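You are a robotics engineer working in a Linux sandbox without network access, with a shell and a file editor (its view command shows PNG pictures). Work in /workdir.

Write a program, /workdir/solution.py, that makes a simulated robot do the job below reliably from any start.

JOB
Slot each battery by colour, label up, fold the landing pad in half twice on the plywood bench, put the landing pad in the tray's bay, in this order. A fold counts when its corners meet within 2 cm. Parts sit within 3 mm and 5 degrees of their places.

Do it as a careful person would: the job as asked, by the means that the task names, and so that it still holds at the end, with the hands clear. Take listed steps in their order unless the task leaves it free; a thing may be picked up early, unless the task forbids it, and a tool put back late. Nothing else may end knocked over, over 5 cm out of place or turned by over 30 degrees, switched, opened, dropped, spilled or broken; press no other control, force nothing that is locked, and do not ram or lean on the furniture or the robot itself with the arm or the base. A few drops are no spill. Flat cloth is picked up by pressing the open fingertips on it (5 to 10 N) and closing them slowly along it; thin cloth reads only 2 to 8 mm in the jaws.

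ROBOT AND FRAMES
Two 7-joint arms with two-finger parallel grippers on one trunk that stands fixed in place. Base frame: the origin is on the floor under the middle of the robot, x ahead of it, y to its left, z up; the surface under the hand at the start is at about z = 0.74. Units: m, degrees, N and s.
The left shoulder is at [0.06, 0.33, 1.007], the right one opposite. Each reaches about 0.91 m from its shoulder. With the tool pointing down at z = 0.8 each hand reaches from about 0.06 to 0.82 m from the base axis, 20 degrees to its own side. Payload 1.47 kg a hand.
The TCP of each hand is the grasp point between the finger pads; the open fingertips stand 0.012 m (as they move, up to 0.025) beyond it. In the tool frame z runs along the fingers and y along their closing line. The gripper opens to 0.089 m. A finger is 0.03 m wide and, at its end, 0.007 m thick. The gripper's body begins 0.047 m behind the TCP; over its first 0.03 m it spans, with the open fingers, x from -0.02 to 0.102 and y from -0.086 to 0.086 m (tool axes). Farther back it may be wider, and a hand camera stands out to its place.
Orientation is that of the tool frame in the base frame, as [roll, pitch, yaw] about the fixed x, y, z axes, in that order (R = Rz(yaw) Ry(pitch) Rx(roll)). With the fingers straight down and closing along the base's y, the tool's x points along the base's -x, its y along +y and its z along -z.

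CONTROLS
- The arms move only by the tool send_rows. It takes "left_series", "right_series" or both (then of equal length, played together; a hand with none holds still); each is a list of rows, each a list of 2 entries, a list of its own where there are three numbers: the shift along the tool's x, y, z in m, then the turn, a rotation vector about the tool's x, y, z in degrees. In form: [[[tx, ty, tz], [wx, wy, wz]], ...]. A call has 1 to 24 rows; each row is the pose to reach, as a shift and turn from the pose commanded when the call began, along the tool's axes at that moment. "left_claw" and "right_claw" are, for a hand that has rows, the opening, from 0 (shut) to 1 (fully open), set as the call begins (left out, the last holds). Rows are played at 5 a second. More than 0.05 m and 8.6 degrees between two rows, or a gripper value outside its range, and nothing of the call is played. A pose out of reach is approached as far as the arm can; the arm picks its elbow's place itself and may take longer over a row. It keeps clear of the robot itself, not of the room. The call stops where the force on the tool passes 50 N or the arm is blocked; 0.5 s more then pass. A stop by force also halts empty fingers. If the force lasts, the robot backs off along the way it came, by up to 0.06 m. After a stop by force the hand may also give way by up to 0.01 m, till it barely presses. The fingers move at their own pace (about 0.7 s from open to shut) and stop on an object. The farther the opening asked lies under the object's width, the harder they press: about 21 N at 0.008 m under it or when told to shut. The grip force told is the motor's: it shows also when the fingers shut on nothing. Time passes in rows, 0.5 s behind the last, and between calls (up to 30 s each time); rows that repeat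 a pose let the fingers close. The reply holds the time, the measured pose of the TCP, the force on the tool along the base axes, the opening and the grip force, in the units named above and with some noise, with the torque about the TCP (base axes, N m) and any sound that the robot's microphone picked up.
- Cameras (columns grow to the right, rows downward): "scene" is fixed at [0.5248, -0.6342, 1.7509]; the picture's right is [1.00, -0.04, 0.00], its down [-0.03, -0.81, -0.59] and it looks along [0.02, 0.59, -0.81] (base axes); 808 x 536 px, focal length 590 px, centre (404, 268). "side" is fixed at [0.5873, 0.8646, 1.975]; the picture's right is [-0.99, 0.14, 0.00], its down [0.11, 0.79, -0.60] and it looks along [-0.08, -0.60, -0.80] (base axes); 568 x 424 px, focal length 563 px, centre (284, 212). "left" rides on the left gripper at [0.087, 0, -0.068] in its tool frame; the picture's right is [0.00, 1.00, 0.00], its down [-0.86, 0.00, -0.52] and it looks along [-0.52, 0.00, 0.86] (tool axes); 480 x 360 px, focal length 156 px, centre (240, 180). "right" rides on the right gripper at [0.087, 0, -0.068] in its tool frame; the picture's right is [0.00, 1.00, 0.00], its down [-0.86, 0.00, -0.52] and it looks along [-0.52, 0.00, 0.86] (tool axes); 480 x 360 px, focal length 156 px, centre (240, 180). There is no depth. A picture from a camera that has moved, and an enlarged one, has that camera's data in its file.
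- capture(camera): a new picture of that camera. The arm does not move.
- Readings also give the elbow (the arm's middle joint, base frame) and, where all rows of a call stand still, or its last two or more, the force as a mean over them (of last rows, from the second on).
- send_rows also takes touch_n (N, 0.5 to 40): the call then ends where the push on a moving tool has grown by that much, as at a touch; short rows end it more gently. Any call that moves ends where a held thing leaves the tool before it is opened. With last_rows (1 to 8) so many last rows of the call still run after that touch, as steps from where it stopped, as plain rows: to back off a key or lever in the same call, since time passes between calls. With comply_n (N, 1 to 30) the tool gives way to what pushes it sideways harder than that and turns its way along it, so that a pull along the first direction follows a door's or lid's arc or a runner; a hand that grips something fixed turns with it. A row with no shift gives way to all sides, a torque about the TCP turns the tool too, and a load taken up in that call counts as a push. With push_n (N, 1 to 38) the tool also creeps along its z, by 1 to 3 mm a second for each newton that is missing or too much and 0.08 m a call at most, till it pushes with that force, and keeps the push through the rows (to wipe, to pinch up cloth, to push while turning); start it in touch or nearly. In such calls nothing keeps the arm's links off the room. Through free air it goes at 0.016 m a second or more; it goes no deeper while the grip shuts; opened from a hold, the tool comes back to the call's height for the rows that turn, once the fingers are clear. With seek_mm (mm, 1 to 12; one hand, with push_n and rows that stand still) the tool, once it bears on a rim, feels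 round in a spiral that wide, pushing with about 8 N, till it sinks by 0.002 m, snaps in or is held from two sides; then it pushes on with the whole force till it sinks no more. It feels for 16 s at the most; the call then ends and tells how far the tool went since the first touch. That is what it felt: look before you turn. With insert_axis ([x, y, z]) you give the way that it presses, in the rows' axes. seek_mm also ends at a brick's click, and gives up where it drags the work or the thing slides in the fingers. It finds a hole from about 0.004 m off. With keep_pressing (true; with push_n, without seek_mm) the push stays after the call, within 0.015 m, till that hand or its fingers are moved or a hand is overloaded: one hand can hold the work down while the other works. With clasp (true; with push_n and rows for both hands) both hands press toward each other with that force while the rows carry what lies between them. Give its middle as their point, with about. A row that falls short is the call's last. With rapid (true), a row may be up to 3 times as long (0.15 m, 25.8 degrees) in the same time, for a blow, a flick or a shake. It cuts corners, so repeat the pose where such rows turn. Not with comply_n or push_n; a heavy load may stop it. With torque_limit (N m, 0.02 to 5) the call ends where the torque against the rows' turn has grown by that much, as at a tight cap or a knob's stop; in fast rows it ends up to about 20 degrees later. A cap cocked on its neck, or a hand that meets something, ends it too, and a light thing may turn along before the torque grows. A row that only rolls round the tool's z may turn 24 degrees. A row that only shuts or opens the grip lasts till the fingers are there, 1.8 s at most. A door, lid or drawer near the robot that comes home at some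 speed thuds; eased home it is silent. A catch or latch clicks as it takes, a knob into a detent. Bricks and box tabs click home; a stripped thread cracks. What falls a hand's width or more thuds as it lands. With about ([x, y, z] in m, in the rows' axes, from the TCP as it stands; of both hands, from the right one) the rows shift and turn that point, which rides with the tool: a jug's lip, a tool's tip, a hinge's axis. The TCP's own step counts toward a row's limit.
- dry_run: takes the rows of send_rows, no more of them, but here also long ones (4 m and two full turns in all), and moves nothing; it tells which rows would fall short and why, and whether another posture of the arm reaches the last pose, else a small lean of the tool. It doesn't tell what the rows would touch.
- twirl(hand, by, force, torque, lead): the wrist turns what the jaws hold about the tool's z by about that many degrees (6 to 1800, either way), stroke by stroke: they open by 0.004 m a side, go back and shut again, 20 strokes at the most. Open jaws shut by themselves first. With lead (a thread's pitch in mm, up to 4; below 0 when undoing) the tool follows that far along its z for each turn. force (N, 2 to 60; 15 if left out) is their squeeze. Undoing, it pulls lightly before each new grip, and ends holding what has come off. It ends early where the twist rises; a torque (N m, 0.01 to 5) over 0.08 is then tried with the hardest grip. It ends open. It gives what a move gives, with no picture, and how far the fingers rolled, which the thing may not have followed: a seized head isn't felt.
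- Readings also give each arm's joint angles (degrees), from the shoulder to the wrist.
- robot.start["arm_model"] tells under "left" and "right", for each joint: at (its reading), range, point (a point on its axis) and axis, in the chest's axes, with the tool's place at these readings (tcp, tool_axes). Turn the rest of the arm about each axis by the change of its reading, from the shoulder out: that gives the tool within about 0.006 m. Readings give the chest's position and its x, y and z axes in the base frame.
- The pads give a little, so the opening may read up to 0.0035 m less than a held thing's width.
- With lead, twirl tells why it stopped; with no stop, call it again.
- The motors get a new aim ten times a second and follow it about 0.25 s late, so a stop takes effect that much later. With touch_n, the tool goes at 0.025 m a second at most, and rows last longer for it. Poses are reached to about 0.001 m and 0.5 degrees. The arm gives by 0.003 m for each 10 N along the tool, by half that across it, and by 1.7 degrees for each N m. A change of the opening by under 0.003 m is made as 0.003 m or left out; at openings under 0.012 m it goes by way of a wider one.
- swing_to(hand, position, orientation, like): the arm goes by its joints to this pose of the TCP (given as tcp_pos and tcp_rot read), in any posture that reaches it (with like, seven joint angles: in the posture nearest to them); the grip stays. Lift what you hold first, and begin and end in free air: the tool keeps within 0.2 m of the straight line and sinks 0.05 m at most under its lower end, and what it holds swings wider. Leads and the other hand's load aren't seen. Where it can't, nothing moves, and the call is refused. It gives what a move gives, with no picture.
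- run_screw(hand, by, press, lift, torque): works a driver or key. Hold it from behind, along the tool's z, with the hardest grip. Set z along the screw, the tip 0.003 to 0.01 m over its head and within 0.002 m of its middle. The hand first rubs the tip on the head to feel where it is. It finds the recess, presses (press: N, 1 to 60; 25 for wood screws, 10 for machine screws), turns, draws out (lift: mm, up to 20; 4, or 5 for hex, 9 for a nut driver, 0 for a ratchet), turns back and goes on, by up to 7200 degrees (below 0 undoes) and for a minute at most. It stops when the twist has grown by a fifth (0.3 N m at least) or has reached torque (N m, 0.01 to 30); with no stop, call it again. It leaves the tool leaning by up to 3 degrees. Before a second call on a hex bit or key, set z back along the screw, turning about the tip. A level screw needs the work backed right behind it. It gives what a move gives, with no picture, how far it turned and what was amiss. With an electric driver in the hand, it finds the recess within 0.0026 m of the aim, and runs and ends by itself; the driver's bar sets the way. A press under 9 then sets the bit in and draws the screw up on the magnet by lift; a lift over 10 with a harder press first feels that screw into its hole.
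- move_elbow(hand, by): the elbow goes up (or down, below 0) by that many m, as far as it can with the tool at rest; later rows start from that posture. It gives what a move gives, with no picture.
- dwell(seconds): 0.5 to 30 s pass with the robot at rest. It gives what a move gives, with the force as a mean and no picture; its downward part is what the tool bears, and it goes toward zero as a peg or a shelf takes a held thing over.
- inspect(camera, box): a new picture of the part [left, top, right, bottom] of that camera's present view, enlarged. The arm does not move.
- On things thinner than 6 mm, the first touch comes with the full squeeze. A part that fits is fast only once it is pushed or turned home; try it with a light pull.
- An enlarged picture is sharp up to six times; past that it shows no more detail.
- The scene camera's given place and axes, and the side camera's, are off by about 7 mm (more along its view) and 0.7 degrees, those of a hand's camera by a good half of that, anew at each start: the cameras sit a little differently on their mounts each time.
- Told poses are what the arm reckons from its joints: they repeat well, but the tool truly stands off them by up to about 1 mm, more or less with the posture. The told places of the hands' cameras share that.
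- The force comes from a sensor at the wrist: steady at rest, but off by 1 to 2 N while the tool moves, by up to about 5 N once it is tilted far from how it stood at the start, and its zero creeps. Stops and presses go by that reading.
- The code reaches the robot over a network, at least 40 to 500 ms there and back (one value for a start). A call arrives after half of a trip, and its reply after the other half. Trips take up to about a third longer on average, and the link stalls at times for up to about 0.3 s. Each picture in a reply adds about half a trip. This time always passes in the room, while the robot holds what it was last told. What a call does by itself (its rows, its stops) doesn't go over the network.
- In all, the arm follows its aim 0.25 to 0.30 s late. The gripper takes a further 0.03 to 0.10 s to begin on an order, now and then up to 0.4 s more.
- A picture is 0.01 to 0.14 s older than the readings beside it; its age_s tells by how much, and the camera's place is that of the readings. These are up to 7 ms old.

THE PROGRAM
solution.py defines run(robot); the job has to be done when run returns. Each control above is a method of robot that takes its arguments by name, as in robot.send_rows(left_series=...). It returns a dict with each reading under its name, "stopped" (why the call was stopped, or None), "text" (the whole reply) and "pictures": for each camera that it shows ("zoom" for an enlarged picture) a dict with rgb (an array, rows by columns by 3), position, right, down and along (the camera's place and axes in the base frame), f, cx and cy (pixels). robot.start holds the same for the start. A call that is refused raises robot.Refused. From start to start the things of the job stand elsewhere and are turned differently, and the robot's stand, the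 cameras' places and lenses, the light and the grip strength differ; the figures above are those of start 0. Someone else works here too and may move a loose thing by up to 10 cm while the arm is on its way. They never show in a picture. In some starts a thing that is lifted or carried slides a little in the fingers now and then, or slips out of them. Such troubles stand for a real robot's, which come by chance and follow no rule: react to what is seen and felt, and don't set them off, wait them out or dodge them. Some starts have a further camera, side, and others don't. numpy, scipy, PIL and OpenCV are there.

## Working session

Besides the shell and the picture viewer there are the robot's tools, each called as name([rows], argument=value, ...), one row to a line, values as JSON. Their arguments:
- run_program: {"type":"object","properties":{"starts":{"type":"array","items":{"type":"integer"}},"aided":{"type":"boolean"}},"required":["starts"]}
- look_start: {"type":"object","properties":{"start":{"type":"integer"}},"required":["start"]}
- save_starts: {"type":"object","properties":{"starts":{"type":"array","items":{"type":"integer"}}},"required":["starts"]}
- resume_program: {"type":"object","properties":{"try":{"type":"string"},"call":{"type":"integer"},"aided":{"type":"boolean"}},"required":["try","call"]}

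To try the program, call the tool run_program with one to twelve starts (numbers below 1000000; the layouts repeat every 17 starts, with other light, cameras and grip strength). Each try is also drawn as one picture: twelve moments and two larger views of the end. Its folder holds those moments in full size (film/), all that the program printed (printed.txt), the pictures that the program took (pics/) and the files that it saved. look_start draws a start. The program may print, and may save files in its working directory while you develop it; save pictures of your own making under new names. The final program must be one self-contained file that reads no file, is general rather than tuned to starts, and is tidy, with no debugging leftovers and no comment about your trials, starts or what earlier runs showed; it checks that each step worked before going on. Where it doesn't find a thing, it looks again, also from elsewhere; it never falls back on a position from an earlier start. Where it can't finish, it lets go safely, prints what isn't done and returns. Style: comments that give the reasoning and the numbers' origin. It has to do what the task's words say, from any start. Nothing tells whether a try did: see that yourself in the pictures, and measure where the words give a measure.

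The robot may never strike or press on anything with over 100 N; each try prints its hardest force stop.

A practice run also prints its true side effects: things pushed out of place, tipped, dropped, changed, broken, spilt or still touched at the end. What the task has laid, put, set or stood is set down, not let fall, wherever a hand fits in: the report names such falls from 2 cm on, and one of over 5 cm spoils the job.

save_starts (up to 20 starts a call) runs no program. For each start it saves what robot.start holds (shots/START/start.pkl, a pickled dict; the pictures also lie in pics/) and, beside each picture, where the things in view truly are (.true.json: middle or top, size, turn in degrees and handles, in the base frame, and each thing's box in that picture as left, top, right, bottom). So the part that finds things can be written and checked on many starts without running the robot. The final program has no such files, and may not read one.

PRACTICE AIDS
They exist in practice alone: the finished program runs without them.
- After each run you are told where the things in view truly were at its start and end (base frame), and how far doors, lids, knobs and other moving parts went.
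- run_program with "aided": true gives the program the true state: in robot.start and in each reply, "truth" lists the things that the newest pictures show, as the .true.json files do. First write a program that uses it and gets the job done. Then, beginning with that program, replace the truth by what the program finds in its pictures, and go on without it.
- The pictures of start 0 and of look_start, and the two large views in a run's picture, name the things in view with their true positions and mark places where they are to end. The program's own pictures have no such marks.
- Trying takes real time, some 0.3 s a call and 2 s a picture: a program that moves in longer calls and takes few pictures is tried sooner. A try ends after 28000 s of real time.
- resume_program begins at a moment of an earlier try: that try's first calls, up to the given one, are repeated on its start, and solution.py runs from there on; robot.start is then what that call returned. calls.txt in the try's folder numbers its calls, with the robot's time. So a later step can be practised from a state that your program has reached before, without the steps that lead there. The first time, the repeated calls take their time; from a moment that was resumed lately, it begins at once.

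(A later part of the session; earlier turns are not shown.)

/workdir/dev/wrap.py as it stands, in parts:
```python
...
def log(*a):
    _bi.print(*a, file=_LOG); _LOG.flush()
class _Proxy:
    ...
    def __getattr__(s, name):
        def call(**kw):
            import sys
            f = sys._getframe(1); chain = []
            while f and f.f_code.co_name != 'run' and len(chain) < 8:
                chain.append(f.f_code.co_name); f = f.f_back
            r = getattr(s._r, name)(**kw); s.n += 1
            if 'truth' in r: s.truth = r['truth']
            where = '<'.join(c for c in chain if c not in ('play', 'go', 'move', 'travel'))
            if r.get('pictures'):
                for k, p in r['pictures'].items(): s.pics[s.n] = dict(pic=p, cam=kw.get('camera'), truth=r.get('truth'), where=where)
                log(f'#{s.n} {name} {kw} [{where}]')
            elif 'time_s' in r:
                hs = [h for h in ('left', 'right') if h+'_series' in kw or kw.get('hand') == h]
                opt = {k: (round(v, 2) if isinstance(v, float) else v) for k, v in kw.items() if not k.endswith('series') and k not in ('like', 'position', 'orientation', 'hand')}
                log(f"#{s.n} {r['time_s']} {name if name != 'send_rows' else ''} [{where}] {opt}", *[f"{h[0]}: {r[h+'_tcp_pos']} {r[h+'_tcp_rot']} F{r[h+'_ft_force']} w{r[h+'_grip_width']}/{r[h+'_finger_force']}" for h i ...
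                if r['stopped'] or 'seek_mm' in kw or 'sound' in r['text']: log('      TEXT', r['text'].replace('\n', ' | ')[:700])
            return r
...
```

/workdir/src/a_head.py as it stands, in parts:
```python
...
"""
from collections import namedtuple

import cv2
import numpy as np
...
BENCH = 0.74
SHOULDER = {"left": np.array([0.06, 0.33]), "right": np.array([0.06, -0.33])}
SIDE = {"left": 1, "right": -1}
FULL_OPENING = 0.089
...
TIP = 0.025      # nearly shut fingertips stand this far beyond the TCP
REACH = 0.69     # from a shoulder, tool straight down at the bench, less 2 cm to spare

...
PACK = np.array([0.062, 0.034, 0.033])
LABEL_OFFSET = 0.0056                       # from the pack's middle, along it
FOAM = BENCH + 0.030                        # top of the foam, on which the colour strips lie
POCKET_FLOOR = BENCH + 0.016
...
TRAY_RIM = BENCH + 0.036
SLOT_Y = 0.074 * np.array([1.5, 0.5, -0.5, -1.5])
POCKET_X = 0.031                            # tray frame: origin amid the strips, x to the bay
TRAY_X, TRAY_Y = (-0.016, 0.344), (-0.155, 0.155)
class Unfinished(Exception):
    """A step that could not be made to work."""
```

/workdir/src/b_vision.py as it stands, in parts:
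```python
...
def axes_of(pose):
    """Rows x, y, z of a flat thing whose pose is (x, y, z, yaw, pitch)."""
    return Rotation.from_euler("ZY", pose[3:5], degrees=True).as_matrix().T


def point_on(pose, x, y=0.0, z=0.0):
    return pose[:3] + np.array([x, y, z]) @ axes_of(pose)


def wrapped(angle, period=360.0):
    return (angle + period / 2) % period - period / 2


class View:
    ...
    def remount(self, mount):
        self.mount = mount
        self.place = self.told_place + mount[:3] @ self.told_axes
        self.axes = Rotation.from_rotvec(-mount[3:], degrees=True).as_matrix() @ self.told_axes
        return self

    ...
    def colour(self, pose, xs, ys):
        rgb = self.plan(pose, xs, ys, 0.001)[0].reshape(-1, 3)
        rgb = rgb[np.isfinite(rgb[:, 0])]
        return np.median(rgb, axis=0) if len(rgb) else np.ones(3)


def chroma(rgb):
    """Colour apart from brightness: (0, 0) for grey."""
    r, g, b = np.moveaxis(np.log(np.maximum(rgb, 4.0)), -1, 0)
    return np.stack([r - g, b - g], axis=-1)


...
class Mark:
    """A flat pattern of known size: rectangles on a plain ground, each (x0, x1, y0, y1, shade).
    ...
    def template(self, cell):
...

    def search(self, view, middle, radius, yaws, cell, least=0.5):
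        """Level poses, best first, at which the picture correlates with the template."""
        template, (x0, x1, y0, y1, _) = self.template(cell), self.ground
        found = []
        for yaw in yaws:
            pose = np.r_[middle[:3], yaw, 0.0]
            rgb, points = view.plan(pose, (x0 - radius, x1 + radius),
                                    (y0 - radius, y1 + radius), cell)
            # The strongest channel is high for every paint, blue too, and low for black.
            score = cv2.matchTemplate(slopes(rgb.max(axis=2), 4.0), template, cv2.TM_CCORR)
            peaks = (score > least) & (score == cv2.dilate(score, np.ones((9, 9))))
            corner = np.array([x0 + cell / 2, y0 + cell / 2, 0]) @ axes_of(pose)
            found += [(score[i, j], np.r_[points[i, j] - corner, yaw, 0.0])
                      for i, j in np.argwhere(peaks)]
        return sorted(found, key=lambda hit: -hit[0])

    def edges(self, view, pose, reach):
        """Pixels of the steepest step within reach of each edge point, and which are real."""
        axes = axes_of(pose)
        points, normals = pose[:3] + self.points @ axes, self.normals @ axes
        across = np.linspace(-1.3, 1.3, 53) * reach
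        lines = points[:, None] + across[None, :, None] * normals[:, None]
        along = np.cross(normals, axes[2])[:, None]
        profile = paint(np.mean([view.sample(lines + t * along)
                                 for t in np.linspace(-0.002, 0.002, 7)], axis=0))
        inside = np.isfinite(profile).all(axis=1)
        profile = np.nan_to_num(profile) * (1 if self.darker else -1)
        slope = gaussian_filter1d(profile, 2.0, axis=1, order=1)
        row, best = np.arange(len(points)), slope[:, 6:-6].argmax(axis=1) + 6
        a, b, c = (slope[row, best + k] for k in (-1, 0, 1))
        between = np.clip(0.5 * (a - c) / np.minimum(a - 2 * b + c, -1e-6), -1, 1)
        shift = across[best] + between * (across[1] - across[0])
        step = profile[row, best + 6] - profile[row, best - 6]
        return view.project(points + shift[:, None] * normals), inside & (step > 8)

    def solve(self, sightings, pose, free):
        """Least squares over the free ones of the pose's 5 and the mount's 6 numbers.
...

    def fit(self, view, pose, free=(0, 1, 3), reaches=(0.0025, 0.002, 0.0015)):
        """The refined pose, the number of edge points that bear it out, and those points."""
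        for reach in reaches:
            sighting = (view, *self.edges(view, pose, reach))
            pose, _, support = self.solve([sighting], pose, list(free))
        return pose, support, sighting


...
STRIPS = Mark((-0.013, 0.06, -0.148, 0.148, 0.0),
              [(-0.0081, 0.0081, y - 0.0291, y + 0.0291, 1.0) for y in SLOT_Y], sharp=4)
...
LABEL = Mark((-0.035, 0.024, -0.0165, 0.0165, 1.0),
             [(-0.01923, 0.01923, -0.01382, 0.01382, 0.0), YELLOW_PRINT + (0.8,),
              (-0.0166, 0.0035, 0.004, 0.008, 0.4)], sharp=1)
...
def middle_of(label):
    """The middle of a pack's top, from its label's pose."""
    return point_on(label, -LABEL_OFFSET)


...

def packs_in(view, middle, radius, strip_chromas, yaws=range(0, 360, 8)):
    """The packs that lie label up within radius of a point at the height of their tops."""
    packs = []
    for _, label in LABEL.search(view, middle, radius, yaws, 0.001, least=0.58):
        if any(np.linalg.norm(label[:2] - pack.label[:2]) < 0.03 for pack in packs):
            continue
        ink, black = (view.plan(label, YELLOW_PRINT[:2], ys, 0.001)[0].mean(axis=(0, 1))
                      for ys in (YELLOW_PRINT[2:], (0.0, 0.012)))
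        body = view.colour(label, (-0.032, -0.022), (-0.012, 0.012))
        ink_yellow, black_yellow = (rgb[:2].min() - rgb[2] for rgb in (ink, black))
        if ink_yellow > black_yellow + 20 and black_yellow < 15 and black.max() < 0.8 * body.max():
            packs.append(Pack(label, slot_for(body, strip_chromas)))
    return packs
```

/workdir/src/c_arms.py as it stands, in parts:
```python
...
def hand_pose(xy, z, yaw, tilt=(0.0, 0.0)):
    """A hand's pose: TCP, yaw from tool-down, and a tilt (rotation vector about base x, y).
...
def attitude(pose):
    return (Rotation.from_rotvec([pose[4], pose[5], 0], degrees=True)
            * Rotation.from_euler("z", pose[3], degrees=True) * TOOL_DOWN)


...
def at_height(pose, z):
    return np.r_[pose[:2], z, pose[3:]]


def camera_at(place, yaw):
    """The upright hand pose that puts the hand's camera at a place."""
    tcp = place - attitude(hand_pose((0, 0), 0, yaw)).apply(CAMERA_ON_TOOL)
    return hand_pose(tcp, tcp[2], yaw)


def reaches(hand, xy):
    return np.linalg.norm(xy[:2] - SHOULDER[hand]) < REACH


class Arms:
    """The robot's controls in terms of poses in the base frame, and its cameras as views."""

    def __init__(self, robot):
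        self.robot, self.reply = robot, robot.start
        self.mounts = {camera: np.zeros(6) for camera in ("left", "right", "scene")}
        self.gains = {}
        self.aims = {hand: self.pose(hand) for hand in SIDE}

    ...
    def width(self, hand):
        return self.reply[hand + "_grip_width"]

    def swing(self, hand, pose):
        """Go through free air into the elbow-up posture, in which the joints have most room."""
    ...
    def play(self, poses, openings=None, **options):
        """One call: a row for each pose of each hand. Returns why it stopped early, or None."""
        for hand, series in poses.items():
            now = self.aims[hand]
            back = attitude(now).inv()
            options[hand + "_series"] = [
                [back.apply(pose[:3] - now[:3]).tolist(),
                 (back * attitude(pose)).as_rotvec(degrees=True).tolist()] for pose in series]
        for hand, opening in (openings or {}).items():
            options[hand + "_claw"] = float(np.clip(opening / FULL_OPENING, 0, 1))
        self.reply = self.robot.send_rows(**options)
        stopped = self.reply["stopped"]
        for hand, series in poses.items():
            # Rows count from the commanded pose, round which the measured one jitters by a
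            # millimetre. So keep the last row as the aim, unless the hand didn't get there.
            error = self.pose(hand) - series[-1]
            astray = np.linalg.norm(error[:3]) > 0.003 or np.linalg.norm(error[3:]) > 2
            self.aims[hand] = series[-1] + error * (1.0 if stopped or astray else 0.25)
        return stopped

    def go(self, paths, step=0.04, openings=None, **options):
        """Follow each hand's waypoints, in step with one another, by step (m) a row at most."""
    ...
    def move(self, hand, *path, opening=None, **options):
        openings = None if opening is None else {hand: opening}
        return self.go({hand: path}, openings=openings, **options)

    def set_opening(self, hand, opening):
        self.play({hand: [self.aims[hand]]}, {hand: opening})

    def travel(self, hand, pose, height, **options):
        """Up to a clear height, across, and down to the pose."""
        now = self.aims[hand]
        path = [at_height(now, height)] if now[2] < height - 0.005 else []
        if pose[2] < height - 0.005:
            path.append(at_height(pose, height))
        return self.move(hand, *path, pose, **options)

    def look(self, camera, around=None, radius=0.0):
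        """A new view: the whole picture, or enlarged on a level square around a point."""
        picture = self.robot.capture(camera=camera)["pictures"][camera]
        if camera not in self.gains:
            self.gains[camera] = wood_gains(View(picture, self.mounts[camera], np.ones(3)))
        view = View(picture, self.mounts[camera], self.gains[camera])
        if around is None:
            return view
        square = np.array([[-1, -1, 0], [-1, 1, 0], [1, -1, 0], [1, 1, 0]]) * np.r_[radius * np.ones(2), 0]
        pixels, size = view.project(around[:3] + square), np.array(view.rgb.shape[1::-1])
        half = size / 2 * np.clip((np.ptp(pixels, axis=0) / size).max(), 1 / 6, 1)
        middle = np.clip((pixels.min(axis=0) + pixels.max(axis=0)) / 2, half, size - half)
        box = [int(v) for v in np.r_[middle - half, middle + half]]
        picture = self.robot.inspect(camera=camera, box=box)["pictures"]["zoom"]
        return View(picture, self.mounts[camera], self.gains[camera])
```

```bash
cd /workdir; python - <<'E'
s=open('src/b_vision.py').read()
s=s.replace('''    def search(self, view, middle, radius, yaws, cell, least=0.5):
        """Level poses, best first, at which the picture correlates with the template."""
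        template, (x0, x1, y0, y1, _) = self.template(cell), self.ground
        found = []
        for yaw in yaws:
            pose = np.r_[middle[:3], yaw, 0.0]
''','''    def search(self, view, middle, radius, heights, yaws, cell=0.001, least=0.58):
        """Level poses, best first, at which the picture's slopes agree with the template's."""
        template, (x0, x1, y0, y1, _) = self.template(cell), self.ground
        found = []
        for z, yaw in product(heights, yaws):
            pose = np.r_[middle[:2], z, yaw, 0.0]
''')
s=s.replace('''        return sorted(found, key=lambda hit: -hit[0])
''','''        return [pose for _, pose in sorted(found, key=lambda hit: -hit[0])]
''')
s=s.replace('''    def edges(self, view, pose, reach):
        """Pixels of the steepest step within reach of each edge point, and which are real."""
''','''    def edges(self, view, pose, reach, cone=90):
        """Pixels of the steepest step within reach of each edge point, and which are real.

        Only points within cone degrees of straight below the camera count.
        """
''')
s=s.replace('''        inside = np.isfinite(profile).all(axis=1)
''','''        rays = view.place - points
        steep = rays[:, 2] > np.cos(np.radians(cone)) * np.linalg.norm(rays, axis=1)
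        inside = np.isfinite(profile).all(axis=1) & steep
''')
s=s.replace('''reaches=(0.0025, 0.002, 0.0015)):''','''reaches=(0.0025, 0.002, 0.0015), cone=90):''').replace("*self.edges(view, pose, reach))","*self.edges(view, pose, reach, cone))")
s=s.replace('''def packs_in(view, middle, radius, strip_chromas, yaws=range(0, 360, 8)):
    """The packs that lie label up within radius of a point at the height of their tops."""
    packs = []
    for _, label in LABEL.search(view, middle, radius, yaws, 0.001, least=0.58):''','''def packs_in(view, middle, radius, strip_chromas, floors=(BENCH,)):
    """The packs that lie label up on one of the floors, within radius of a point."""
    packs = []
    for label in LABEL.search(view, middle, radius, np.add(floors, PACK[2]), range(0, 360, 8)):''')
open('src/b_vision.py','w').write(s)
s=open('src/a_head.py').read()
s=s.replace("from collections import namedtuple\n","from collections import namedtuple\nfrom itertools import product\n")
s=s.replace("REACH = 0.69 ","WRIST = 0.247    # from the TCP back to the wrist's middle\nREACH = 0.69 ")
open('src/a_head.py','w').write(s)
s=open('src/c_arms.py').read()
s=s.replace("> 0.003 or np.linalg.norm(error[3:]) > 2","> 0.006 or np.linalg.norm(error[3:]) > 3").replace("astray else 0.25","astray else 0.15")
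i=s.index("def reaches"); j=s.index("class Arms")
s=s[:i]+'''def leaning(degrees, heading):
    """The tilt that points the fingers toward a heading and takes the wrist the other way."""
    return degrees * np.array([np.sin(np.radians(heading)), -np.cos(np.radians(heading))])


def overreach(hand, pose):
    """By how much the wrist would be too far from the shoulder; below 0 where it isn't."""
    wrist = pose[:3] - attitude(pose).apply([0, 0, WRIST])
    return np.linalg.norm(wrist - np.r_[SHOULDER[hand], 1.007]) - REACH


def within_reach(hand, pose):
    """The pose, drawn toward the shoulder as far as need be."""
    pose = pose.copy()
    while overreach(hand, pose) > 0:
        pose[:2] += 0.01 * (SHOULDER[hand] - pose[:2])
    return pose


'''+s[j:]
s=s.replace('''    def look(self''','''    def park(self, hand):
        """To the near side of the bench, clear of the other hand and of the work."""
        self.travel(hand, hand_pose((0.36, 0.45 * SIDE[hand]), 1.0, 90 * SIDE[hand]), 0.88)

    def look(self''')
s+='''def calibrate(arms, hand, mark, pose, stations, span):
    """Find the error of a hand camera's mount, by seeing one mark from several sides.

    As told, the camera is several millimetres off, and a pocket leaves only one to spare.
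    Returns the mark's pose, or None if the views don't agree: the mark may have been moved.
    """
    views, sightings = [], []
    for station in stations:
        arms.move(hand, within_reach(hand, station))
        views.append(arms.look(hand, pose, span))
        hits = mark.search(views[-1], pose, 0.025, pose[2] + np.linspace(-0.014, 0.014, 5),
                           pose[3] + np.array([-4, 0, 4]), least=0.5)
        if not hits:
            return None
        sightings.append(mark.fit(views[-1], hits[0], (0, 1, 2, 3), (0.003, 0.002, 0.0015))[2])
    free = [0, 1, 3, 5, 6, 7, 8, 9, 10]
    pose, mount, _ = mark.solve(sightings, pose, free)
    sightings = [(view.remount(mount), *mark.edges(view, pose, 0.002)) for view in views]
    pose, mount, support = mark.solve(sightings, pose, free)
    if support < 0.6 * len(views) * len(mark.points):
        return None
    arms.mounts[hand] = mount
    return pose


'''
open('src/c_arms.py','w').write(s)
E
cat > src/d_packs.py <<'E'
# ---------------------------------------------------------------- the packs

Tray = namedtuple("Tray", "pose chromas")
Grip = namedtuple("Grip", "hand pose width")

HOVER = BENCH + 0.11    # the fingertips clear a slotted pack by 4 cm; the camera sees 33 deg aslant
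GRIP_BELOW_TOP = 0.016  # a slotted pack stands 19 mm out of the foam
CARRY_FLOOR = TRAY_RIM + 0.007   # a carried pack's underside: low, so that a slip does no harm
LANE_X = -0.075         # in the tray's frame: bare bench between the tray and the robot
# Places of the right camera, 0.3 m over the packs, that between them see all the bench aslant.
SURVEY = [(0.42, -0.03), (0.42, 0.17), (0.42, -0.3), (0.6, 0.05), (0.58, 0.22), (0.62, -0.25),
          (0.3, 0.0)]


def find_tray(arms):
    """Find the colour strips, and calibrate the right camera on them."""
    for xy in ((0.56, -0.25), (0.52, -0.45), (0.52, -0.05)):
        arms.swing("right", hand_pose(xy, 1.02, -180))
        hits = STRIPS.search(arms.look("right"), np.array(xy), 0.35, [FOAM], range(-42, 43, 3),
                             cell=0.002)
        if not hits:
            continue
        stations = [camera_at(point_on(hits[0], *offset), yaw) for offset, yaw in (
            ((0, -0.06, 0.27), -270), ((0.02, 0, 0.19), -180), ((0.03, 0.15, 0.15), -90),
            ((0, 0.06, 0.27), -90))]
        pose = calibrate(arms, "right", STRIPS, hits[0], stations, (0.04, 0.16))
        if pose is not None:
            view = arms.look("right")
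            return Tray(pose, [chroma(view.colour(pose, (-0.005, 0.005), (y - 0.02, y + 0.02)))
                               for y in SLOT_Y])
    raise Unfinished("I can't find the tray")


def survey(arms, tray, wanted, near=None):
    """Look from place after place till the wanted packs are seen: {slot: label pose}."""
    spots = SURVEY if near is None else [near[:2] + (-0.08, 0.12), near[:2] + (0.05, 0.15)] + SURVEY
    found = {}
    for x, y in spots:
        station = within_reach("right", camera_at(np.array([x, y, BENCH + 0.33]), -90))
        arms.travel("right", station, HOVER, opening=FULL_OPENING)
        view = arms.look("right")
        for pack in packs_in(view, view.place[:2] + (0.1, -0.08), 0.25, tray.chromas):
            found.setdefault(pack.slot, pack.label)
        if set(wanted) <= set(found):
            break
    return {slot: found[slot] for slot in wanted if slot in found}


def calibrate_left(arms, labels):
    """Calibrate the left camera on the label that is nearest to it. True if that worked."""
    label = min(labels.values(), key=lambda pose: np.linalg.norm(pose[:2] - SHOULDER["left"]))
    stations = [camera_at(label[:3] + (-0.1, -0.04, 0.2), 90)]
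    stations += [hand_pose(label, HOVER, yaw) for yaw in (90, 180, 270)]
    arms.park("right")
    done = calibrate(arms, "left", LABEL, label, stations, 0.05) is not None
    arms.park("left")
    return done


def outside(points, pose, xs, ys):
    """How far the nearest of some points lies outside a rectangle in the frame of a pose."""
    x, y, _ = ((points - pose[:3]) @ axes_of(np.r_[pose[:4], 0]).T).T
    return np.maximum(np.maximum(xs[0] - x, x - xs[1]), np.maximum(ys[0] - y, y - ys[1])).min()


def finger_room(grip, tray, others):
    """The gap between the open fingers (30 by 7 mm) and the tray or the other packs."""
    half = grip.width / 2 + 0.007
    corners = [(x, y, TIP) for x in (-0.015, 0, 0.015) for y in (-half - 0.007, -half, half, half + 0.007)]
    points = grip.pose[:3] + attitude(grip.pose).apply(corners)
    gaps = [outside(points, np.r_[middle_of(label), label[3:]], (-0.031, 0.031), (-0.017, 0.017))
            for label in others]
    if grip.pose[2] - TIP < FOAM:
        gaps.append(outside(points, tray.pose, TRAY_X, TRAY_Y))
    return min(gaps, default=1.0)


def grips_on(label):
    """All grips on a pack. The first is the one for slotting: right hand, upright, across it.

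    The others only serve to bring it nearer: by its ends, with the left hand, or leaning round
    the jaws' closing line, which keeps the pads flat on the pack and adds up to 0.14 m of reach.
    """
    top = middle_of(label)
    for lean, hand, turn in product((0, 20, 35), ("right", "left"), (0, 180, 90, 270)):
        yaw = 90 * SIDE[hand] + wrapped(label[3] - 90, 180) + SIDE[hand] * turn
        yaw = SIDE[hand] * (SIDE[hand] * yaw % 360)
        if abs(yaw) < 300:
            pose = hand_pose(top, 0, yaw, leaning(lean, yaw + 180))
            pose[:3] = top - (0, 0, GRIP_BELOW_TOP) - attitude(pose).apply([0, 0, TIP])
            yield Grip(hand, pose, PACK[0] if turn % 180 else PACK[1])


def choose_grip(label, tray, others):
    """The first grip within reach that has room for the fingers, and its place in that order."""
    grips = [(rank, grip) for rank, grip in enumerate(grips_on(label))
             if overreach(grip.hand, grip.pose) < 0]
    if not grips:
        raise Unfinished("a pack lies out of reach")
    return max(grips, key=lambda item: (min(finger_room(item[1], tray, others), 0.001), -item[0]))


def look_closely(arms, tray, slot, label):
    """The label's exact pose, seen from the right hand hovering over it; None if it is gone."""
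    yaw = -90 + wrapped(label[3] - 90, 180)
    station = hand_pose(middle_of(label), HOVER + label[2] - BENCH - PACK[2], yaw)
    if overreach("right", station) > 0:
        station = within_reach("right", hand_pose(station, station[2] + 0.03, -90))
    arms.travel("right", station, HOVER, opening=0.048)
    view = arms.look("right", label, 0.06)
    for pack in packs_in(view, label, 0.04, tray.chromas, (BENCH, POCKET_FLOOR, FOAM)):
        if pack.slot == slot:
            pose, support, _ = LABEL.fit(view, pack.label, (0, 1, 2, 3, 4))
            if abs(pose[2] - BENCH - PACK[2]) < 0.003:
                pose, support, _ = LABEL.fit(view, np.r_[pose[:2], BENCH + PACK[2], pose[3], 0])
            return pose if support >= 10 else None
    return None


def take(arms, grip):
    """Lower the open fingers round a pack and shut them. True if they hold its width."""
    hand, above = grip.hand, at_height(grip.pose, grip.pose[2] + 0.03)
    arms.travel(hand, above, max(HOVER, above[2]), opening=grip.width + 0.014)
    if not arms.move(hand, grip.pose, grip.pose, touch_n=4):
        arms.set_opening(hand, 0)
        if abs(arms.width(hand) - grip.width) < 0.004:
            return True
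    let_go(arms, hand, grip.width)
    return False


def let_go(arms, hand, width):
    arms.set_opening(hand, width + 0.011)
    arms.move(hand, at_height(arms.aims[hand], max(HOVER, arms.aims[hand][2] + 0.03)))


def set_down(arms, grip):
    """Lower the held pack till the bench takes it, and let go."""
    if arms.width(grip.hand) > 0.02:
        arms.move(grip.hand, at_height(arms.aims[grip.hand], BENCH + 0.035), step=0.005, touch_n=3)
    let_go(arms, grip.hand, grip.width)


def bring_nearer(arms, tray, grip, label):
    """Move a pack that is awkward to take onto the lane. Returns where it should be now."""
    spot = point_on(tray.pose, LANE_X - 0.02, TRAY_Y[1])
    if grip.hand == "left":
        spot[1] = max(spot[1], -0.15)
        arms.park("right")
    if take(arms, grip):
        high = at_height(grip.pose, grip.pose[2] + POCKET_FLOOR + PACK[2] + 0.008 - (label[2] - PACK[2]))
        there = high + np.r_[spot[:2] - middle_of(label)[:2], np.zeros(4)]
        arms.move(grip.hand, high, np.r_[there[0], high[1:]], there, step=0.03)
        label = label + np.r_[arms.pose(grip.hand)[:2] - grip.pose[:2], np.zeros(3)]
        label[2] = BENCH + PACK[2]
        set_down(arms, grip)
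    if grip.hand == "left":
        arms.park("left")
    return label


def seated(tray_pose, slot, floor=POCKET_FLOOR):
    """The label's pose when the pack is on this floor at its pocket, readable from the robot."""
    pocket = point_on(tray_pose, POCKET_X, SLOT_Y[slot] - LABEL_OFFSET)
    return np.r_[pocket[:2], floor + PACK[2], tray_pose[3] - 90, 0]


class Held:
    """A pack in the right hand. The jaws square and centre it; the hover told the rest."""

    def __init__(self, arms, label):
        self.arms, pose = arms, arms.pose("right")
        self.turn = round((label[3] - pose[3]) / 180) * 180
        self.offset = attitude(pose).inv().apply(label[:3] - pose[:3]) * (1, 0, 1)

    def label(self):
        pose = self.arms.pose("right")
        return np.r_[pose[:3] + attitude(pose).apply(self.offset), pose[3] + self.turn, 0]

    def hand_for(self, label):
        pose = hand_pose(label, label[2], (label[3] - self.turn) % 360 - 360)
        pose[:3] -= attitude(pose).apply(self.offset)
        return pose

    def look(self):
        """A view of the pack and what is below it; None if it has slid or is gone."""
        if self.arms.width("right") < 0.02:
            return None
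        expected = self.label()
        view = self.arms.look("right", expected, 0.06)
        seen, support, _ = LABEL.fit(view, expected, (0, 1), (0.003, 0.002, 0.0015))
        along, across, _ = attitude(self.arms.pose("right")).inv().apply(seen[:3] - expected[:3])
        if support < 8 or abs(along) > 0.0015 or abs(across) > 0.002:
            return None
        # Sideways it can't have moved: that is the camera's own error, which the strips share.
        self.offset[1] += across
        return view


def carry_and_insert(arms, tray, slot, held):
    """Carry the held pack along the lane and lower it into its pocket. True if it went in."""
    over = held.hand_for(seated(tray.pose, slot, CARRY_FLOOR))
    lane = hand_pose(point_on(tray.pose, LANE_X, SLOT_Y[slot]), over[2], over[3])
    start = at_height(arms.aims["right"], max(over[2], arms.aims["right"][2] + 0.02))
    corner = hand_pose((lane[0], start[1]), start[2], lane[3])
    if arms.move("right", start, corner, lane, step=0.03) or held.look() is None:
        return False
    top = held.hand_for(seated(tray.pose, slot, FOAM + 0.005))
    stopped = arms.move("right", over, top, step=0.03)
    for _ in range(3):
        view = None if stopped else held.look()
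        if view is None:
            break
        # Strips seen more aslant than 42 degrees are partly behind the fingers.
        pose, support, _ = STRIPS.fit(view, tray.pose, (0, 1), cone=42)
        if support < 5:
            break
        top = held.hand_for(seated(pose, slot, FOAM + 0.005))
        bottom = held.hand_for(seated(pose, slot))
        arms.move("right", top, top)
        arms.move("right", at_height(bottom, bottom[2] - 0.003), step=0.003, touch_n=3)
        if arms.pose("right")[2] < bottom[2] + 0.004:
            let_go(arms, "right", PACK[1])
            return True
        stopped = arms.move("right", top)
    if arms.width("right") > 0.02:
        high = over[2] + 0.015
        arms.move("right", at_height(arms.aims["right"], high), at_height(lane, high), step=0.03)
    return False


def is_slotted(tray, slot, label):
    """Within 2.5 mm and 4 degrees of its place, a little inside what the job allows."""
    goal = seated(tray.pose, slot)
    return (label is not None and abs(wrapped(label[3] - goal[3], 180)) < 4 and abs(label[4]) < 4
            and np.abs(middle_of(label) - middle_of(goal)).max() < 0.0025)


def refind_tray(arms, tray):
    """The tray as it stands now: it is light, and a touch can shift it."""
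    arms.travel("right", camera_at(point_on(tray.pose, -0.02, 0.1, 0.22), -90), HOVER)
    view = arms.look("right", tray.pose, (0.1, 0.2))
    hits = STRIPS.search(view, tray.pose, 0.12, [FOAM], tray.pose[3] + np.arange(-30, 31, 2),
                         cell=0.0015)
    return tray._replace(pose=STRIPS.fit(view, hits[0])[0]) if hits else find_tray(arms)


def slot_one(arms, tray, slot, labels):
    """One try at one pack. Updates labels with where it was last seen; True once it is in."""
    label = look_closely(arms, tray, slot, labels[slot])
    if label is None:
        labels.update(survey(arms, tray, [slot], labels[slot]))
        return False
    labels[slot] = label
    if is_slotted(tray, slot, label):
        return True
    rank, grip = choose_grip(label, tray, [labels[k] for k in labels if k != slot])
    if rank > 0 or abs(label[4]) > 2:
        labels[slot] = bring_nearer(arms, tray, grip, label)
    elif take(arms, grip):
        held = Held(arms, label)
        if carry_and_insert(arms, tray, slot, held):
            labels[slot] = seated(tray.pose, slot)
            return is_slotted(tray, slot, look_closely(arms, tray, slot, labels[slot]))
        labels[slot] = np.r_[held.label()[:2], BENCH + PACK[2], held.label()[3:]]
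        set_down(arms, grip)
    return False


def slot_packs(arms, tray):
    """Slot all four packs, the nearest first so that none is carried over another."""
    slots = range(len(SLOT_Y))
    for _ in range(3):
        labels = survey(arms, tray, slots)
        if labels and calibrate_left(arms, labels):
            break
    else:
        raise Unfinished("I can't make out the packs")
    todo = list(slots)
    for _ in range(30):
        if not todo:
            return tray
        labels.update(survey(arms, tray, [k for k in todo if k not in labels]) if set(todo) - set(labels) else {})
        seen = [k for k in todo if k in labels]
        if not seen:
            break
        slot = min(seen, key=lambda k: labels[k][0])
        if slot_one(arms, tray, slot, labels):
            todo.remove(slot)
        else:
            tray = refind_tray(arms, tray)
    raise Unfinished(f"{len(todo)} of the packs aren't in their slots")


E
cat > src/f_main.py <<'E'
def run(robot):
    arms = Arms(robot)
    try:
        arms.swing("left", hand_pose((0.36, 0.45), 1.0, 90))
        tray = slot_packs(arms, find_tray(arms))
        arms.park("right")
    except Unfinished as trouble:
        print("Not done:", trouble)
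E
cat > dev/trace.py <<'E'
def _short(v):
    if isinstance(v, View): return 'View'
    if isinstance(v, np.ndarray): return str(v) if v.size < 30 else f'arr{v.shape}'
    if isinstance(v, (Arms,)): return ''
    if isinstance(v, dict): return '{'+', '.join(f'{k}: {_short(x)}' for k, x in v.items())+'}'
    if type(v).__name__ == 'Tray': return 'Tray'+_short(v.pose)
    if isinstance(v, (list, tuple)): return '('+', '.join(_short(x) for x in v[:8])+')'
    if isinstance(v, float): return f'{v:.4f}'
    return str(v)[:80]
def _trace(name, owner=None):
    g = globals()
    if owner is None and name not in g: return
    f = getattr(owner, name) if owner else g[name]
    def w(*a, **k):
        r = f(*a, **k); log('  >>', name, _short(r)); return r
    w.__name__ = name
    setattr(owner, name, w) if owner else g.__setitem__(name, w)
for _n in TRACE if 'TRACE' in globals() else ('find_tray survey calibrate look_closely choose_grip take bring_nearer carry_and_insert is_slotted refind_tray'.split()): _trace(_n)
if 'TRACE' not in globals():
    _fit = Mark.fit
    def _fit2(self, view, pose, *a, **k):
        r = _fit(self, view, pose, *a, **k); log('     fit', 'L' if self is LABEL else 'S', (r[0]-pose)*[1e3,1e3,1e3,1,1], r[1]); return r
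    Mark.fit = _fit2
E
cat > build.sh <<'E'
#!/bin/bash
# build.sh final | dev [extra.py...]
cd /workdir
if [ "$1" = final ]; then cat src/*.py > solution.py; else shift; cat src/*.py "$@" dev/wrap.py dev/trace.py > solution.py; fi
cd /tmp && python -c "import sys; sys.path.insert(0,'/workdir'); import solution"
E
chmod +x build.sh; sed -i "s/if c not in ('play', 'go', 'move', 'travel')/if c not in ('play', 'go', 'move', 'travel', 'w', 'slot_one', 'slot_packs')/; s/if r\['stopped'\] or 'seek_mm' in kw or 'sound' in r\['text'\]: log.*/if 'sound' in r['text']: log('      SOUND', [t for t in r['text'].split(chr(10)) if 'sound' in t])/; s/('STOP ' + str(r\['stopped'\]))/('STOP ' + str(r['stopped'])[11:75])/" dev/wrap.py; ./build.sh dev
```

```text
(no output)
```

run_program(starts=[1,2,4,6,9,11,12,13], aided=true)

```text
start 1: the program ran to its end; ended at 226 s after 175 calls; force stops 0; side effects: none; picture: runs/014_start1/film.png
truly, at the start (base frame, m): green flight pack middle [0.621, -0.187, 0.756], turned -103.0 degrees; pink flight pack middle [0.532, -0.118, 0.756], turned -58.0 degrees; white flight pack middle [0.527, -0.215, 0.756], turned -88.0 degrees; blue flight pack middle [0.633, -0.063, 0.756], turned -109.0 degrees; landing pad middle [0.607, 0.151, 0.741], its own corners [[0.469, 0.334, 0.741], [0.428, 0.01, 0.741], [0.757, -0.026, 0.741], [0.668, 0.167, 0.741]], 88% lying open; plywood bench top [0.625, -0.325, 0.74], turned -90.0 degrees; tray's bay top [0.714, -0.45, 0.744], turned -90.0 degrees; grey field tray middle [0.67, -0.45, 0.758], turned -90.0 degrees
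truly, at the end (base frame, m): green flight pack middle [0.538, -0.34, 0.772], turned -90.0 degrees; pink flight pack middle [0.537, -0.414, 0.772], turned -90.0 degrees; white flight pack middle [0.537, -0.488, 0.772], turned -90.0 degrees; blue flight pack middle [0.537, -0.562, 0.772], turned -90.0 degrees; landing pad middle [0.607, 0.151, 0.741], its own corners [[0.469, 0.334, 0.741], [0.428, 0.01, 0.741], [0.757, -0.026, 0.741], [0.668, 0.167, 0.741]], 88% lying open; plywood bench top [0.625, -0.325, 0.74], turned -90.0 degrees; tray's bay top [0.714, -0.45, 0.744], turned -90.0 degrees; grey field tray middle [0.67, -0.45, 0.758], turned -90.0 degrees; white plug middle [0.698, 0.495, 0.746], turned -90.0 degrees

start 2: the program ran to its end; ended at 181 s after 145 calls; force stops 0; side effects: none; picture: runs/014_start2/film.png
truly, at the start (base frame, m): green flight pack middle [0.625, -0.108, 0.756], turned -74.0 degrees; pink flight pack middle [0.543, 0.014, 0.756], turned -91.0 degrees; white flight pack middle [0.549, -0.097, 0.756], turned -73.0 degrees; blue flight pack middle [0.615, 0.042, 0.756], turned -106.0 degrees; landing pad middle [0.62, 0.303, 0.741], its own corners [[0.458, 0.467, 0.741], [0.461, 0.14, 0.741], [0.791, 0.148, 0.741], [0.677, 0.327, 0.741]], 88% lying open; plywood bench top [0.625, -0.225, 0.74], turned -90.0 degrees; tray's bay top [0.714, -0.35, 0.744], turned -90.0 degrees; grey field tray middle [0.67, -0.35, 0.758], turned -90.0 degrees
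truly, at the end (base frame, m): green flight pack middle [0.538, -0.24, 0.772], turned -90.0 degrees; pink flight pack middle [0.538, -0.313, 0.772], turned -90.0 degrees; white flight pack middle [0.538, -0.388, 0.772], turned -90.0 degrees; blue flight pack middle [0.538, -0.462, 0.772], turned -90.0 degrees; landing pad middle [0.62, 0.303, 0.741], its own corners [[0.458, 0.467, 0.741], [0.461, 0.14, 0.741], [0.791, 0.148, 0.741], [0.677, 0.327, 0.741]], 88% lying open; plywood bench top [0.625, -0.225, 0.74], turned -90.0 degrees; tray's bay top [0.714, -0.35, 0.744], turned -90.0 degrees; grey field tray middle [0.67, -0.35, 0.758], turned -90.0 degrees; white lead middle [0.6, 0.635, 0.742]; white plug middle [0.698, 0.595, 0.746], turned -90.0 degrees

start 4: the program ran to its end; ended at 200 s after 136 calls; force stops 0; side effects: none; picture: runs/014_start4/film.png
truly, at the start (base frame, m): green flight pack middle [0.646, -0.225, 0.756], turned -112.0 degrees; pink flight pack middle [0.568, -0.121, 0.756], turned -112.0 degrees; white flight pack middle [0.572, -0.218, 0.756], turned -120.0 degrees; blue flight pack middle [0.651, -0.054, 0.756], turned -75.0 degrees; landing pad middle [0.671, 0.148, 0.741], its own corners [[0.517, 0.318, 0.741], [0.507, -0.009, 0.741], [0.837, -0.014, 0.741], [0.73, 0.169, 0.741]], 88% lying open; plywood bench top [0.625, -0.325, 0.74], turned -90.0 degrees; tray's bay top [0.714, -0.45, 0.744], turned -90.0 degrees; grey field tray middle [0.67, -0.45, 0.758], turned -90.0 degrees
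truly, at the end (base frame, m): green flight pack middle [0.538, -0.339, 0.772], turned -90.0 degrees; pink flight pack middle [0.536, -0.413, 0.772], turned -90.0 degrees; white flight pack middle [0.538, -0.487, 0.772], turned -89.0 degrees; blue flight pack middle [0.537, -0.562, 0.772], turned -90.0 degrees; landing pad middle [0.671, 0.148, 0.741], its own corners [[0.517, 0.318, 0.741], [0.507, -0.009, 0.741], [0.837, -0.014, 0.741], [0.73, 0.169, 0.741]], 88% lying open; plywood bench top [0.625, -0.325, 0.74], turned -90.0 degrees; tray's bay top [0.714, -0.45, 0.744], turned -90.0 degrees; grey field tray middle [0.67, -0.45, 0.758], turned -90.0 degrees; white lead middle [0.6, 0.535, 0.742]; yellow lead middle [0.6, 0.68, 0.742]; white plug middle [0.698, 0.495, 0.746], turned -90.0 degrees

start 6: the program ran to its end; ended at 160 s after 117 calls; force stops 0; side effects: none; picture: runs/014_start6/film.png
truly, at the start (base frame, m): green flight pack middle [0.635, -0.203, 0.756], turned -100.0 degrees; pink flight pack middle [0.571, -0.061, 0.756], turned -113.0 degrees; white flight pack middle [0.563, -0.204, 0.756], turned -72.0 degrees; blue flight pack middle [0.666, -0.069, 0.756], turned -88.0 degrees; landing pad middle [0.719, 0.181, 0.741], its own corners [[0.604, 0.38, 0.741], [0.525, 0.063, 0.741], [0.847, -0.012, 0.741], [0.782, 0.19, 0.741]], 89% lying open; plywood bench top [0.625, -0.325, 0.74], turned -90.0 degrees; tray's bay top [0.714, -0.45, 0.744], turned -90.0 degrees; grey field tray middle [0.67, -0.45, 0.758], turned -90.0 degrees
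truly, at the end (base frame, m): green flight pack middle [0.537, -0.339, 0.772], turned -90.0 degrees; pink flight pack middle [0.537, -0.414, 0.772], turned -90.0 degrees; white flight pack middle [0.537, -0.488, 0.772], turned -90.0 degrees; blue flight pack middle [0.538, -0.562, 0.772], turned -90.0 degrees; landing pad middle [0.719, 0.181, 0.741], its own corners [[0.604, 0.38, 0.741], [0.525, 0.063, 0.741], [0.847, -0.012, 0.741], [0.782, 0.19, 0.741]], 89% lying open; plywood bench top [0.625, -0.325, 0.74], turned -90.0 degrees; tray's bay top [0.714, -0.45, 0.744], turned -90.0 degrees; grey field tray middle [0.67, -0.45, 0.758], turned -90.0 degrees; white lead middle [0.6, 0.535, 0.742]; yellow lead middle [0.6, 0.68, 0.742]; white plug middle [0.698, 0.495, 0.746], turned -90.0 degrees

start 9: the program ran to its end; ended at 234 s after 179 calls; force stops 0; side effects: none; picture: runs/014_start9/film.png
truly, at the start (base frame, m): green flight pack middle [0.628, -0.166, 0.756], turned -98.0 degrees; pink flight pack middle [0.574, -0.06, 0.756], turned -69.0 degrees; white flight pack middle [0.532, -0.152, 0.756], turned -82.0 degrees; blue flight pack middle [0.639, -0.023, 0.756], turned -81.0 degrees; landing pad middle [0.697, 0.206, 0.741], its own corners [[0.58, 0.404, 0.741], [0.503, 0.086, 0.741], [0.825, 0.014, 0.741], [0.759, 0.215, 0.741]], 88% lying open; plywood bench top [0.625, -0.275, 0.74], turned -90.0 degrees; tray's bay top [0.714, -0.4, 0.744], turned -90.0 degrees; grey field tray middle [0.67, -0.4, 0.758], turned -90.0 degrees
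truly, at the end (base frame, m): green flight pack middle [0.537, -0.29, 0.772], turned -90.0 degrees; pink flight pack middle [0.537, -0.364, 0.772], turned -90.0 degrees; white flight pack middle [0.538, -0.438, 0.772], turned -90.0 degrees; blue flight pack middle [0.537, -0.512, 0.772], turned -90.0 degrees; landing pad middle [0.697, 0.206, 0.741], its own corners [[0.58, 0.404, 0.741], [0.503, 0.086, 0.741], [0.825, 0.014, 0.741], [0.759, 0.215, 0.741]], 88% lying open; plywood bench top [0.625, -0.275, 0.74], turned -90.0 degrees; tray's bay top [0.714, -0.4, 0.744], turned -90.0 degrees; grey field tray middle [0.67, -0.4, 0.758], turned -90.0 degrees; white lead middle [0.6, 0.585, 0.742]; white plug middle [0.698, 0.545, 0.746], turned -90.0 degrees

start 11: the program ran to its end; ended at 223 s after 146 calls; force stops 0; side effects: none; picture: runs/014_start11/film.png
truly, at the start (base frame, m): green flight pack middle [0.627, -0.217, 0.756], turned -97.0 degrees; pink flight pack middle [0.531, -0.084, 0.756], turned -88.0 degrees; white flight pack middle [0.552, -0.174, 0.756], turned -82.0 degrees; blue flight pack middle [0.608, -0.072, 0.756], turned -93.0 degrees; landing pad middle [0.626, 0.127, 0.741], its own corners [[0.451, 0.276, 0.741], [0.483, -0.05, 0.741], [0.811, -0.012, 0.741], [0.682, 0.156, 0.741]], 88% lying open; plywood bench top [0.625, -0.325, 0.74], turned -90.0 degrees; tray's bay top [0.714, -0.45, 0.744], turned -90.0 degrees
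truly, at the end (base frame, m): green flight pack middle [0.538, -0.34, 0.772], turned -90.0 degrees; pink flight pack middle [0.538, -0.414, 0.772], turned -90.0 degrees; white flight pack middle [0.538, -0.488, 0.772], turned -90.0 degrees; blue flight pack middle [0.538, -0.562, 0.772], turned -90.0 degrees; landing pad middle [0.626, 0.127, 0.741], its own corners [[0.451, 0.276, 0.741], [0.483, -0.05, 0.741], [0.811, -0.012, 0.741], [0.682, 0.156, 0.741]], 88% lying open; plywood bench top [0.625, -0.325, 0.74], turned -90.0 degrees; tray's bay top [0.714, -0.45, 0.744], turned -90.0 degrees; grey field tray middle [0.67, -0.45, 0.758], turned -90.0 degrees; white lead middle [0.6, 0.535, 0.742]; yellow lead middle [0.6, 0.68, 0.742]; white plug middle [0.698, 0.495, 0.746], turned -90.0 degrees; white plug middle [0.698, 0.575, 0.746], turned -90.0 degrees

start 12: the program ran to its end; ended at 387 s after 265 calls; force stops 0; side effects: none; picture: runs/014_start12/film.png
truly, at the start (base frame, m): green flight pack middle [0.714, -0.038, 0.756], turned -89.0 degrees; pink flight pack middle [0.573, 0.136, 0.756], turned -71.0 degrees; white flight pack middle [0.603, -0.04, 0.756], turned -76.0 degrees; blue flight pack middle [0.674, 0.098, 0.756], turned -98.0 degrees; landing pad middle [0.735, 0.343, 0.741], its own corners [[0.577, 0.51, 0.741], [0.575, 0.183, 0.741], [0.905, 0.186, 0.741], [0.793, 0.367, 0.741]], 88% lying open; plywood bench top [0.675, -0.125, 0.74], turned -90.0 degrees; tray's bay top [0.764, -0.25, 0.744], turned -90.0 degrees; grey field tray middle [0.72, -0.25, 0.758], turned -90.0 degrees
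truly, at the end (base frame, m): green flight pack middle [0.587, -0.139, 0.772], turned -90.0 degrees; pink flight pack middle [0.588, -0.214, 0.772], turned -90.0 degrees; white flight pack middle [0.588, -0.287, 0.772], turned -90.0 degrees; blue flight pack middle [0.588, -0.362, 0.772], turned -90.0 degrees; landing pad middle [0.735, 0.343, 0.741], its own corners [[0.577, 0.51, 0.741], [0.575, 0.183, 0.741], [0.905, 0.186, 0.741], [0.793, 0.367, 0.741]], 88% lying open; plywood bench top [0.675, -0.125, 0.74], turned -90.0 degrees; tray's bay top [0.764, -0.25, 0.744], turned -90.0 degrees; grey field tray middle [0.72, -0.25, 0.758], turned -90.0 degrees

start 13: the program ran to its end; ended at 289 s after 184 calls; force stops 0; side effects: none; picture: runs/014_start13/film.png
truly, at the start (base frame, m): green flight pack middle [0.672, -0.087, 0.756], turned -95.0 degrees; pink flight pack middle [0.522, 0.023, 0.756], turned -79.0 degrees; white flight pack middle [0.521, -0.073, 0.756], turned -81.0 degrees; blue flight pack middle [0.639, 0.076, 0.756], turned -69.0 degrees; landing pad middle [0.696, 0.274, 0.741], its own corners [[0.552, 0.453, 0.741], [0.522, 0.127, 0.741], [0.851, 0.102, 0.741], [0.756, 0.292, 0.741]], 88% lying open; plywood bench top [0.625, -0.175, 0.74], turned -90.0 degrees; tray's bay top [0.714, -0.3, 0.744], turned -90.0 degrees; grey field tray middle [0.67, -0.3, 0.758], turned -90.0 degrees
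truly, at the end (base frame, m): green flight pack middle [0.538, -0.189, 0.772], turned -90.0 degrees; pink flight pack middle [0.538, -0.264, 0.772], turned -90.0 degrees; white flight pack middle [0.538, -0.338, 0.772], turned -90.0 degrees; blue flight pack middle [0.538, -0.411, 0.772], turned -90.0 degrees; landing pad middle [0.696, 0.274, 0.741], its own corners [[0.552, 0.453, 0.741], [0.522, 0.127, 0.741], [0.851, 0.102, 0.741], [0.756, 0.292, 0.741]], 88% lying open; plywood bench top [0.625, -0.175, 0.74], turned -90.0 degrees; tray's bay top [0.714, -0.3, 0.744], turned -90.0 degrees; grey field tray middle [0.67, -0.3, 0.758], turned -90.0 degrees; white lead middle [0.6, 0.685, 0.742]
```

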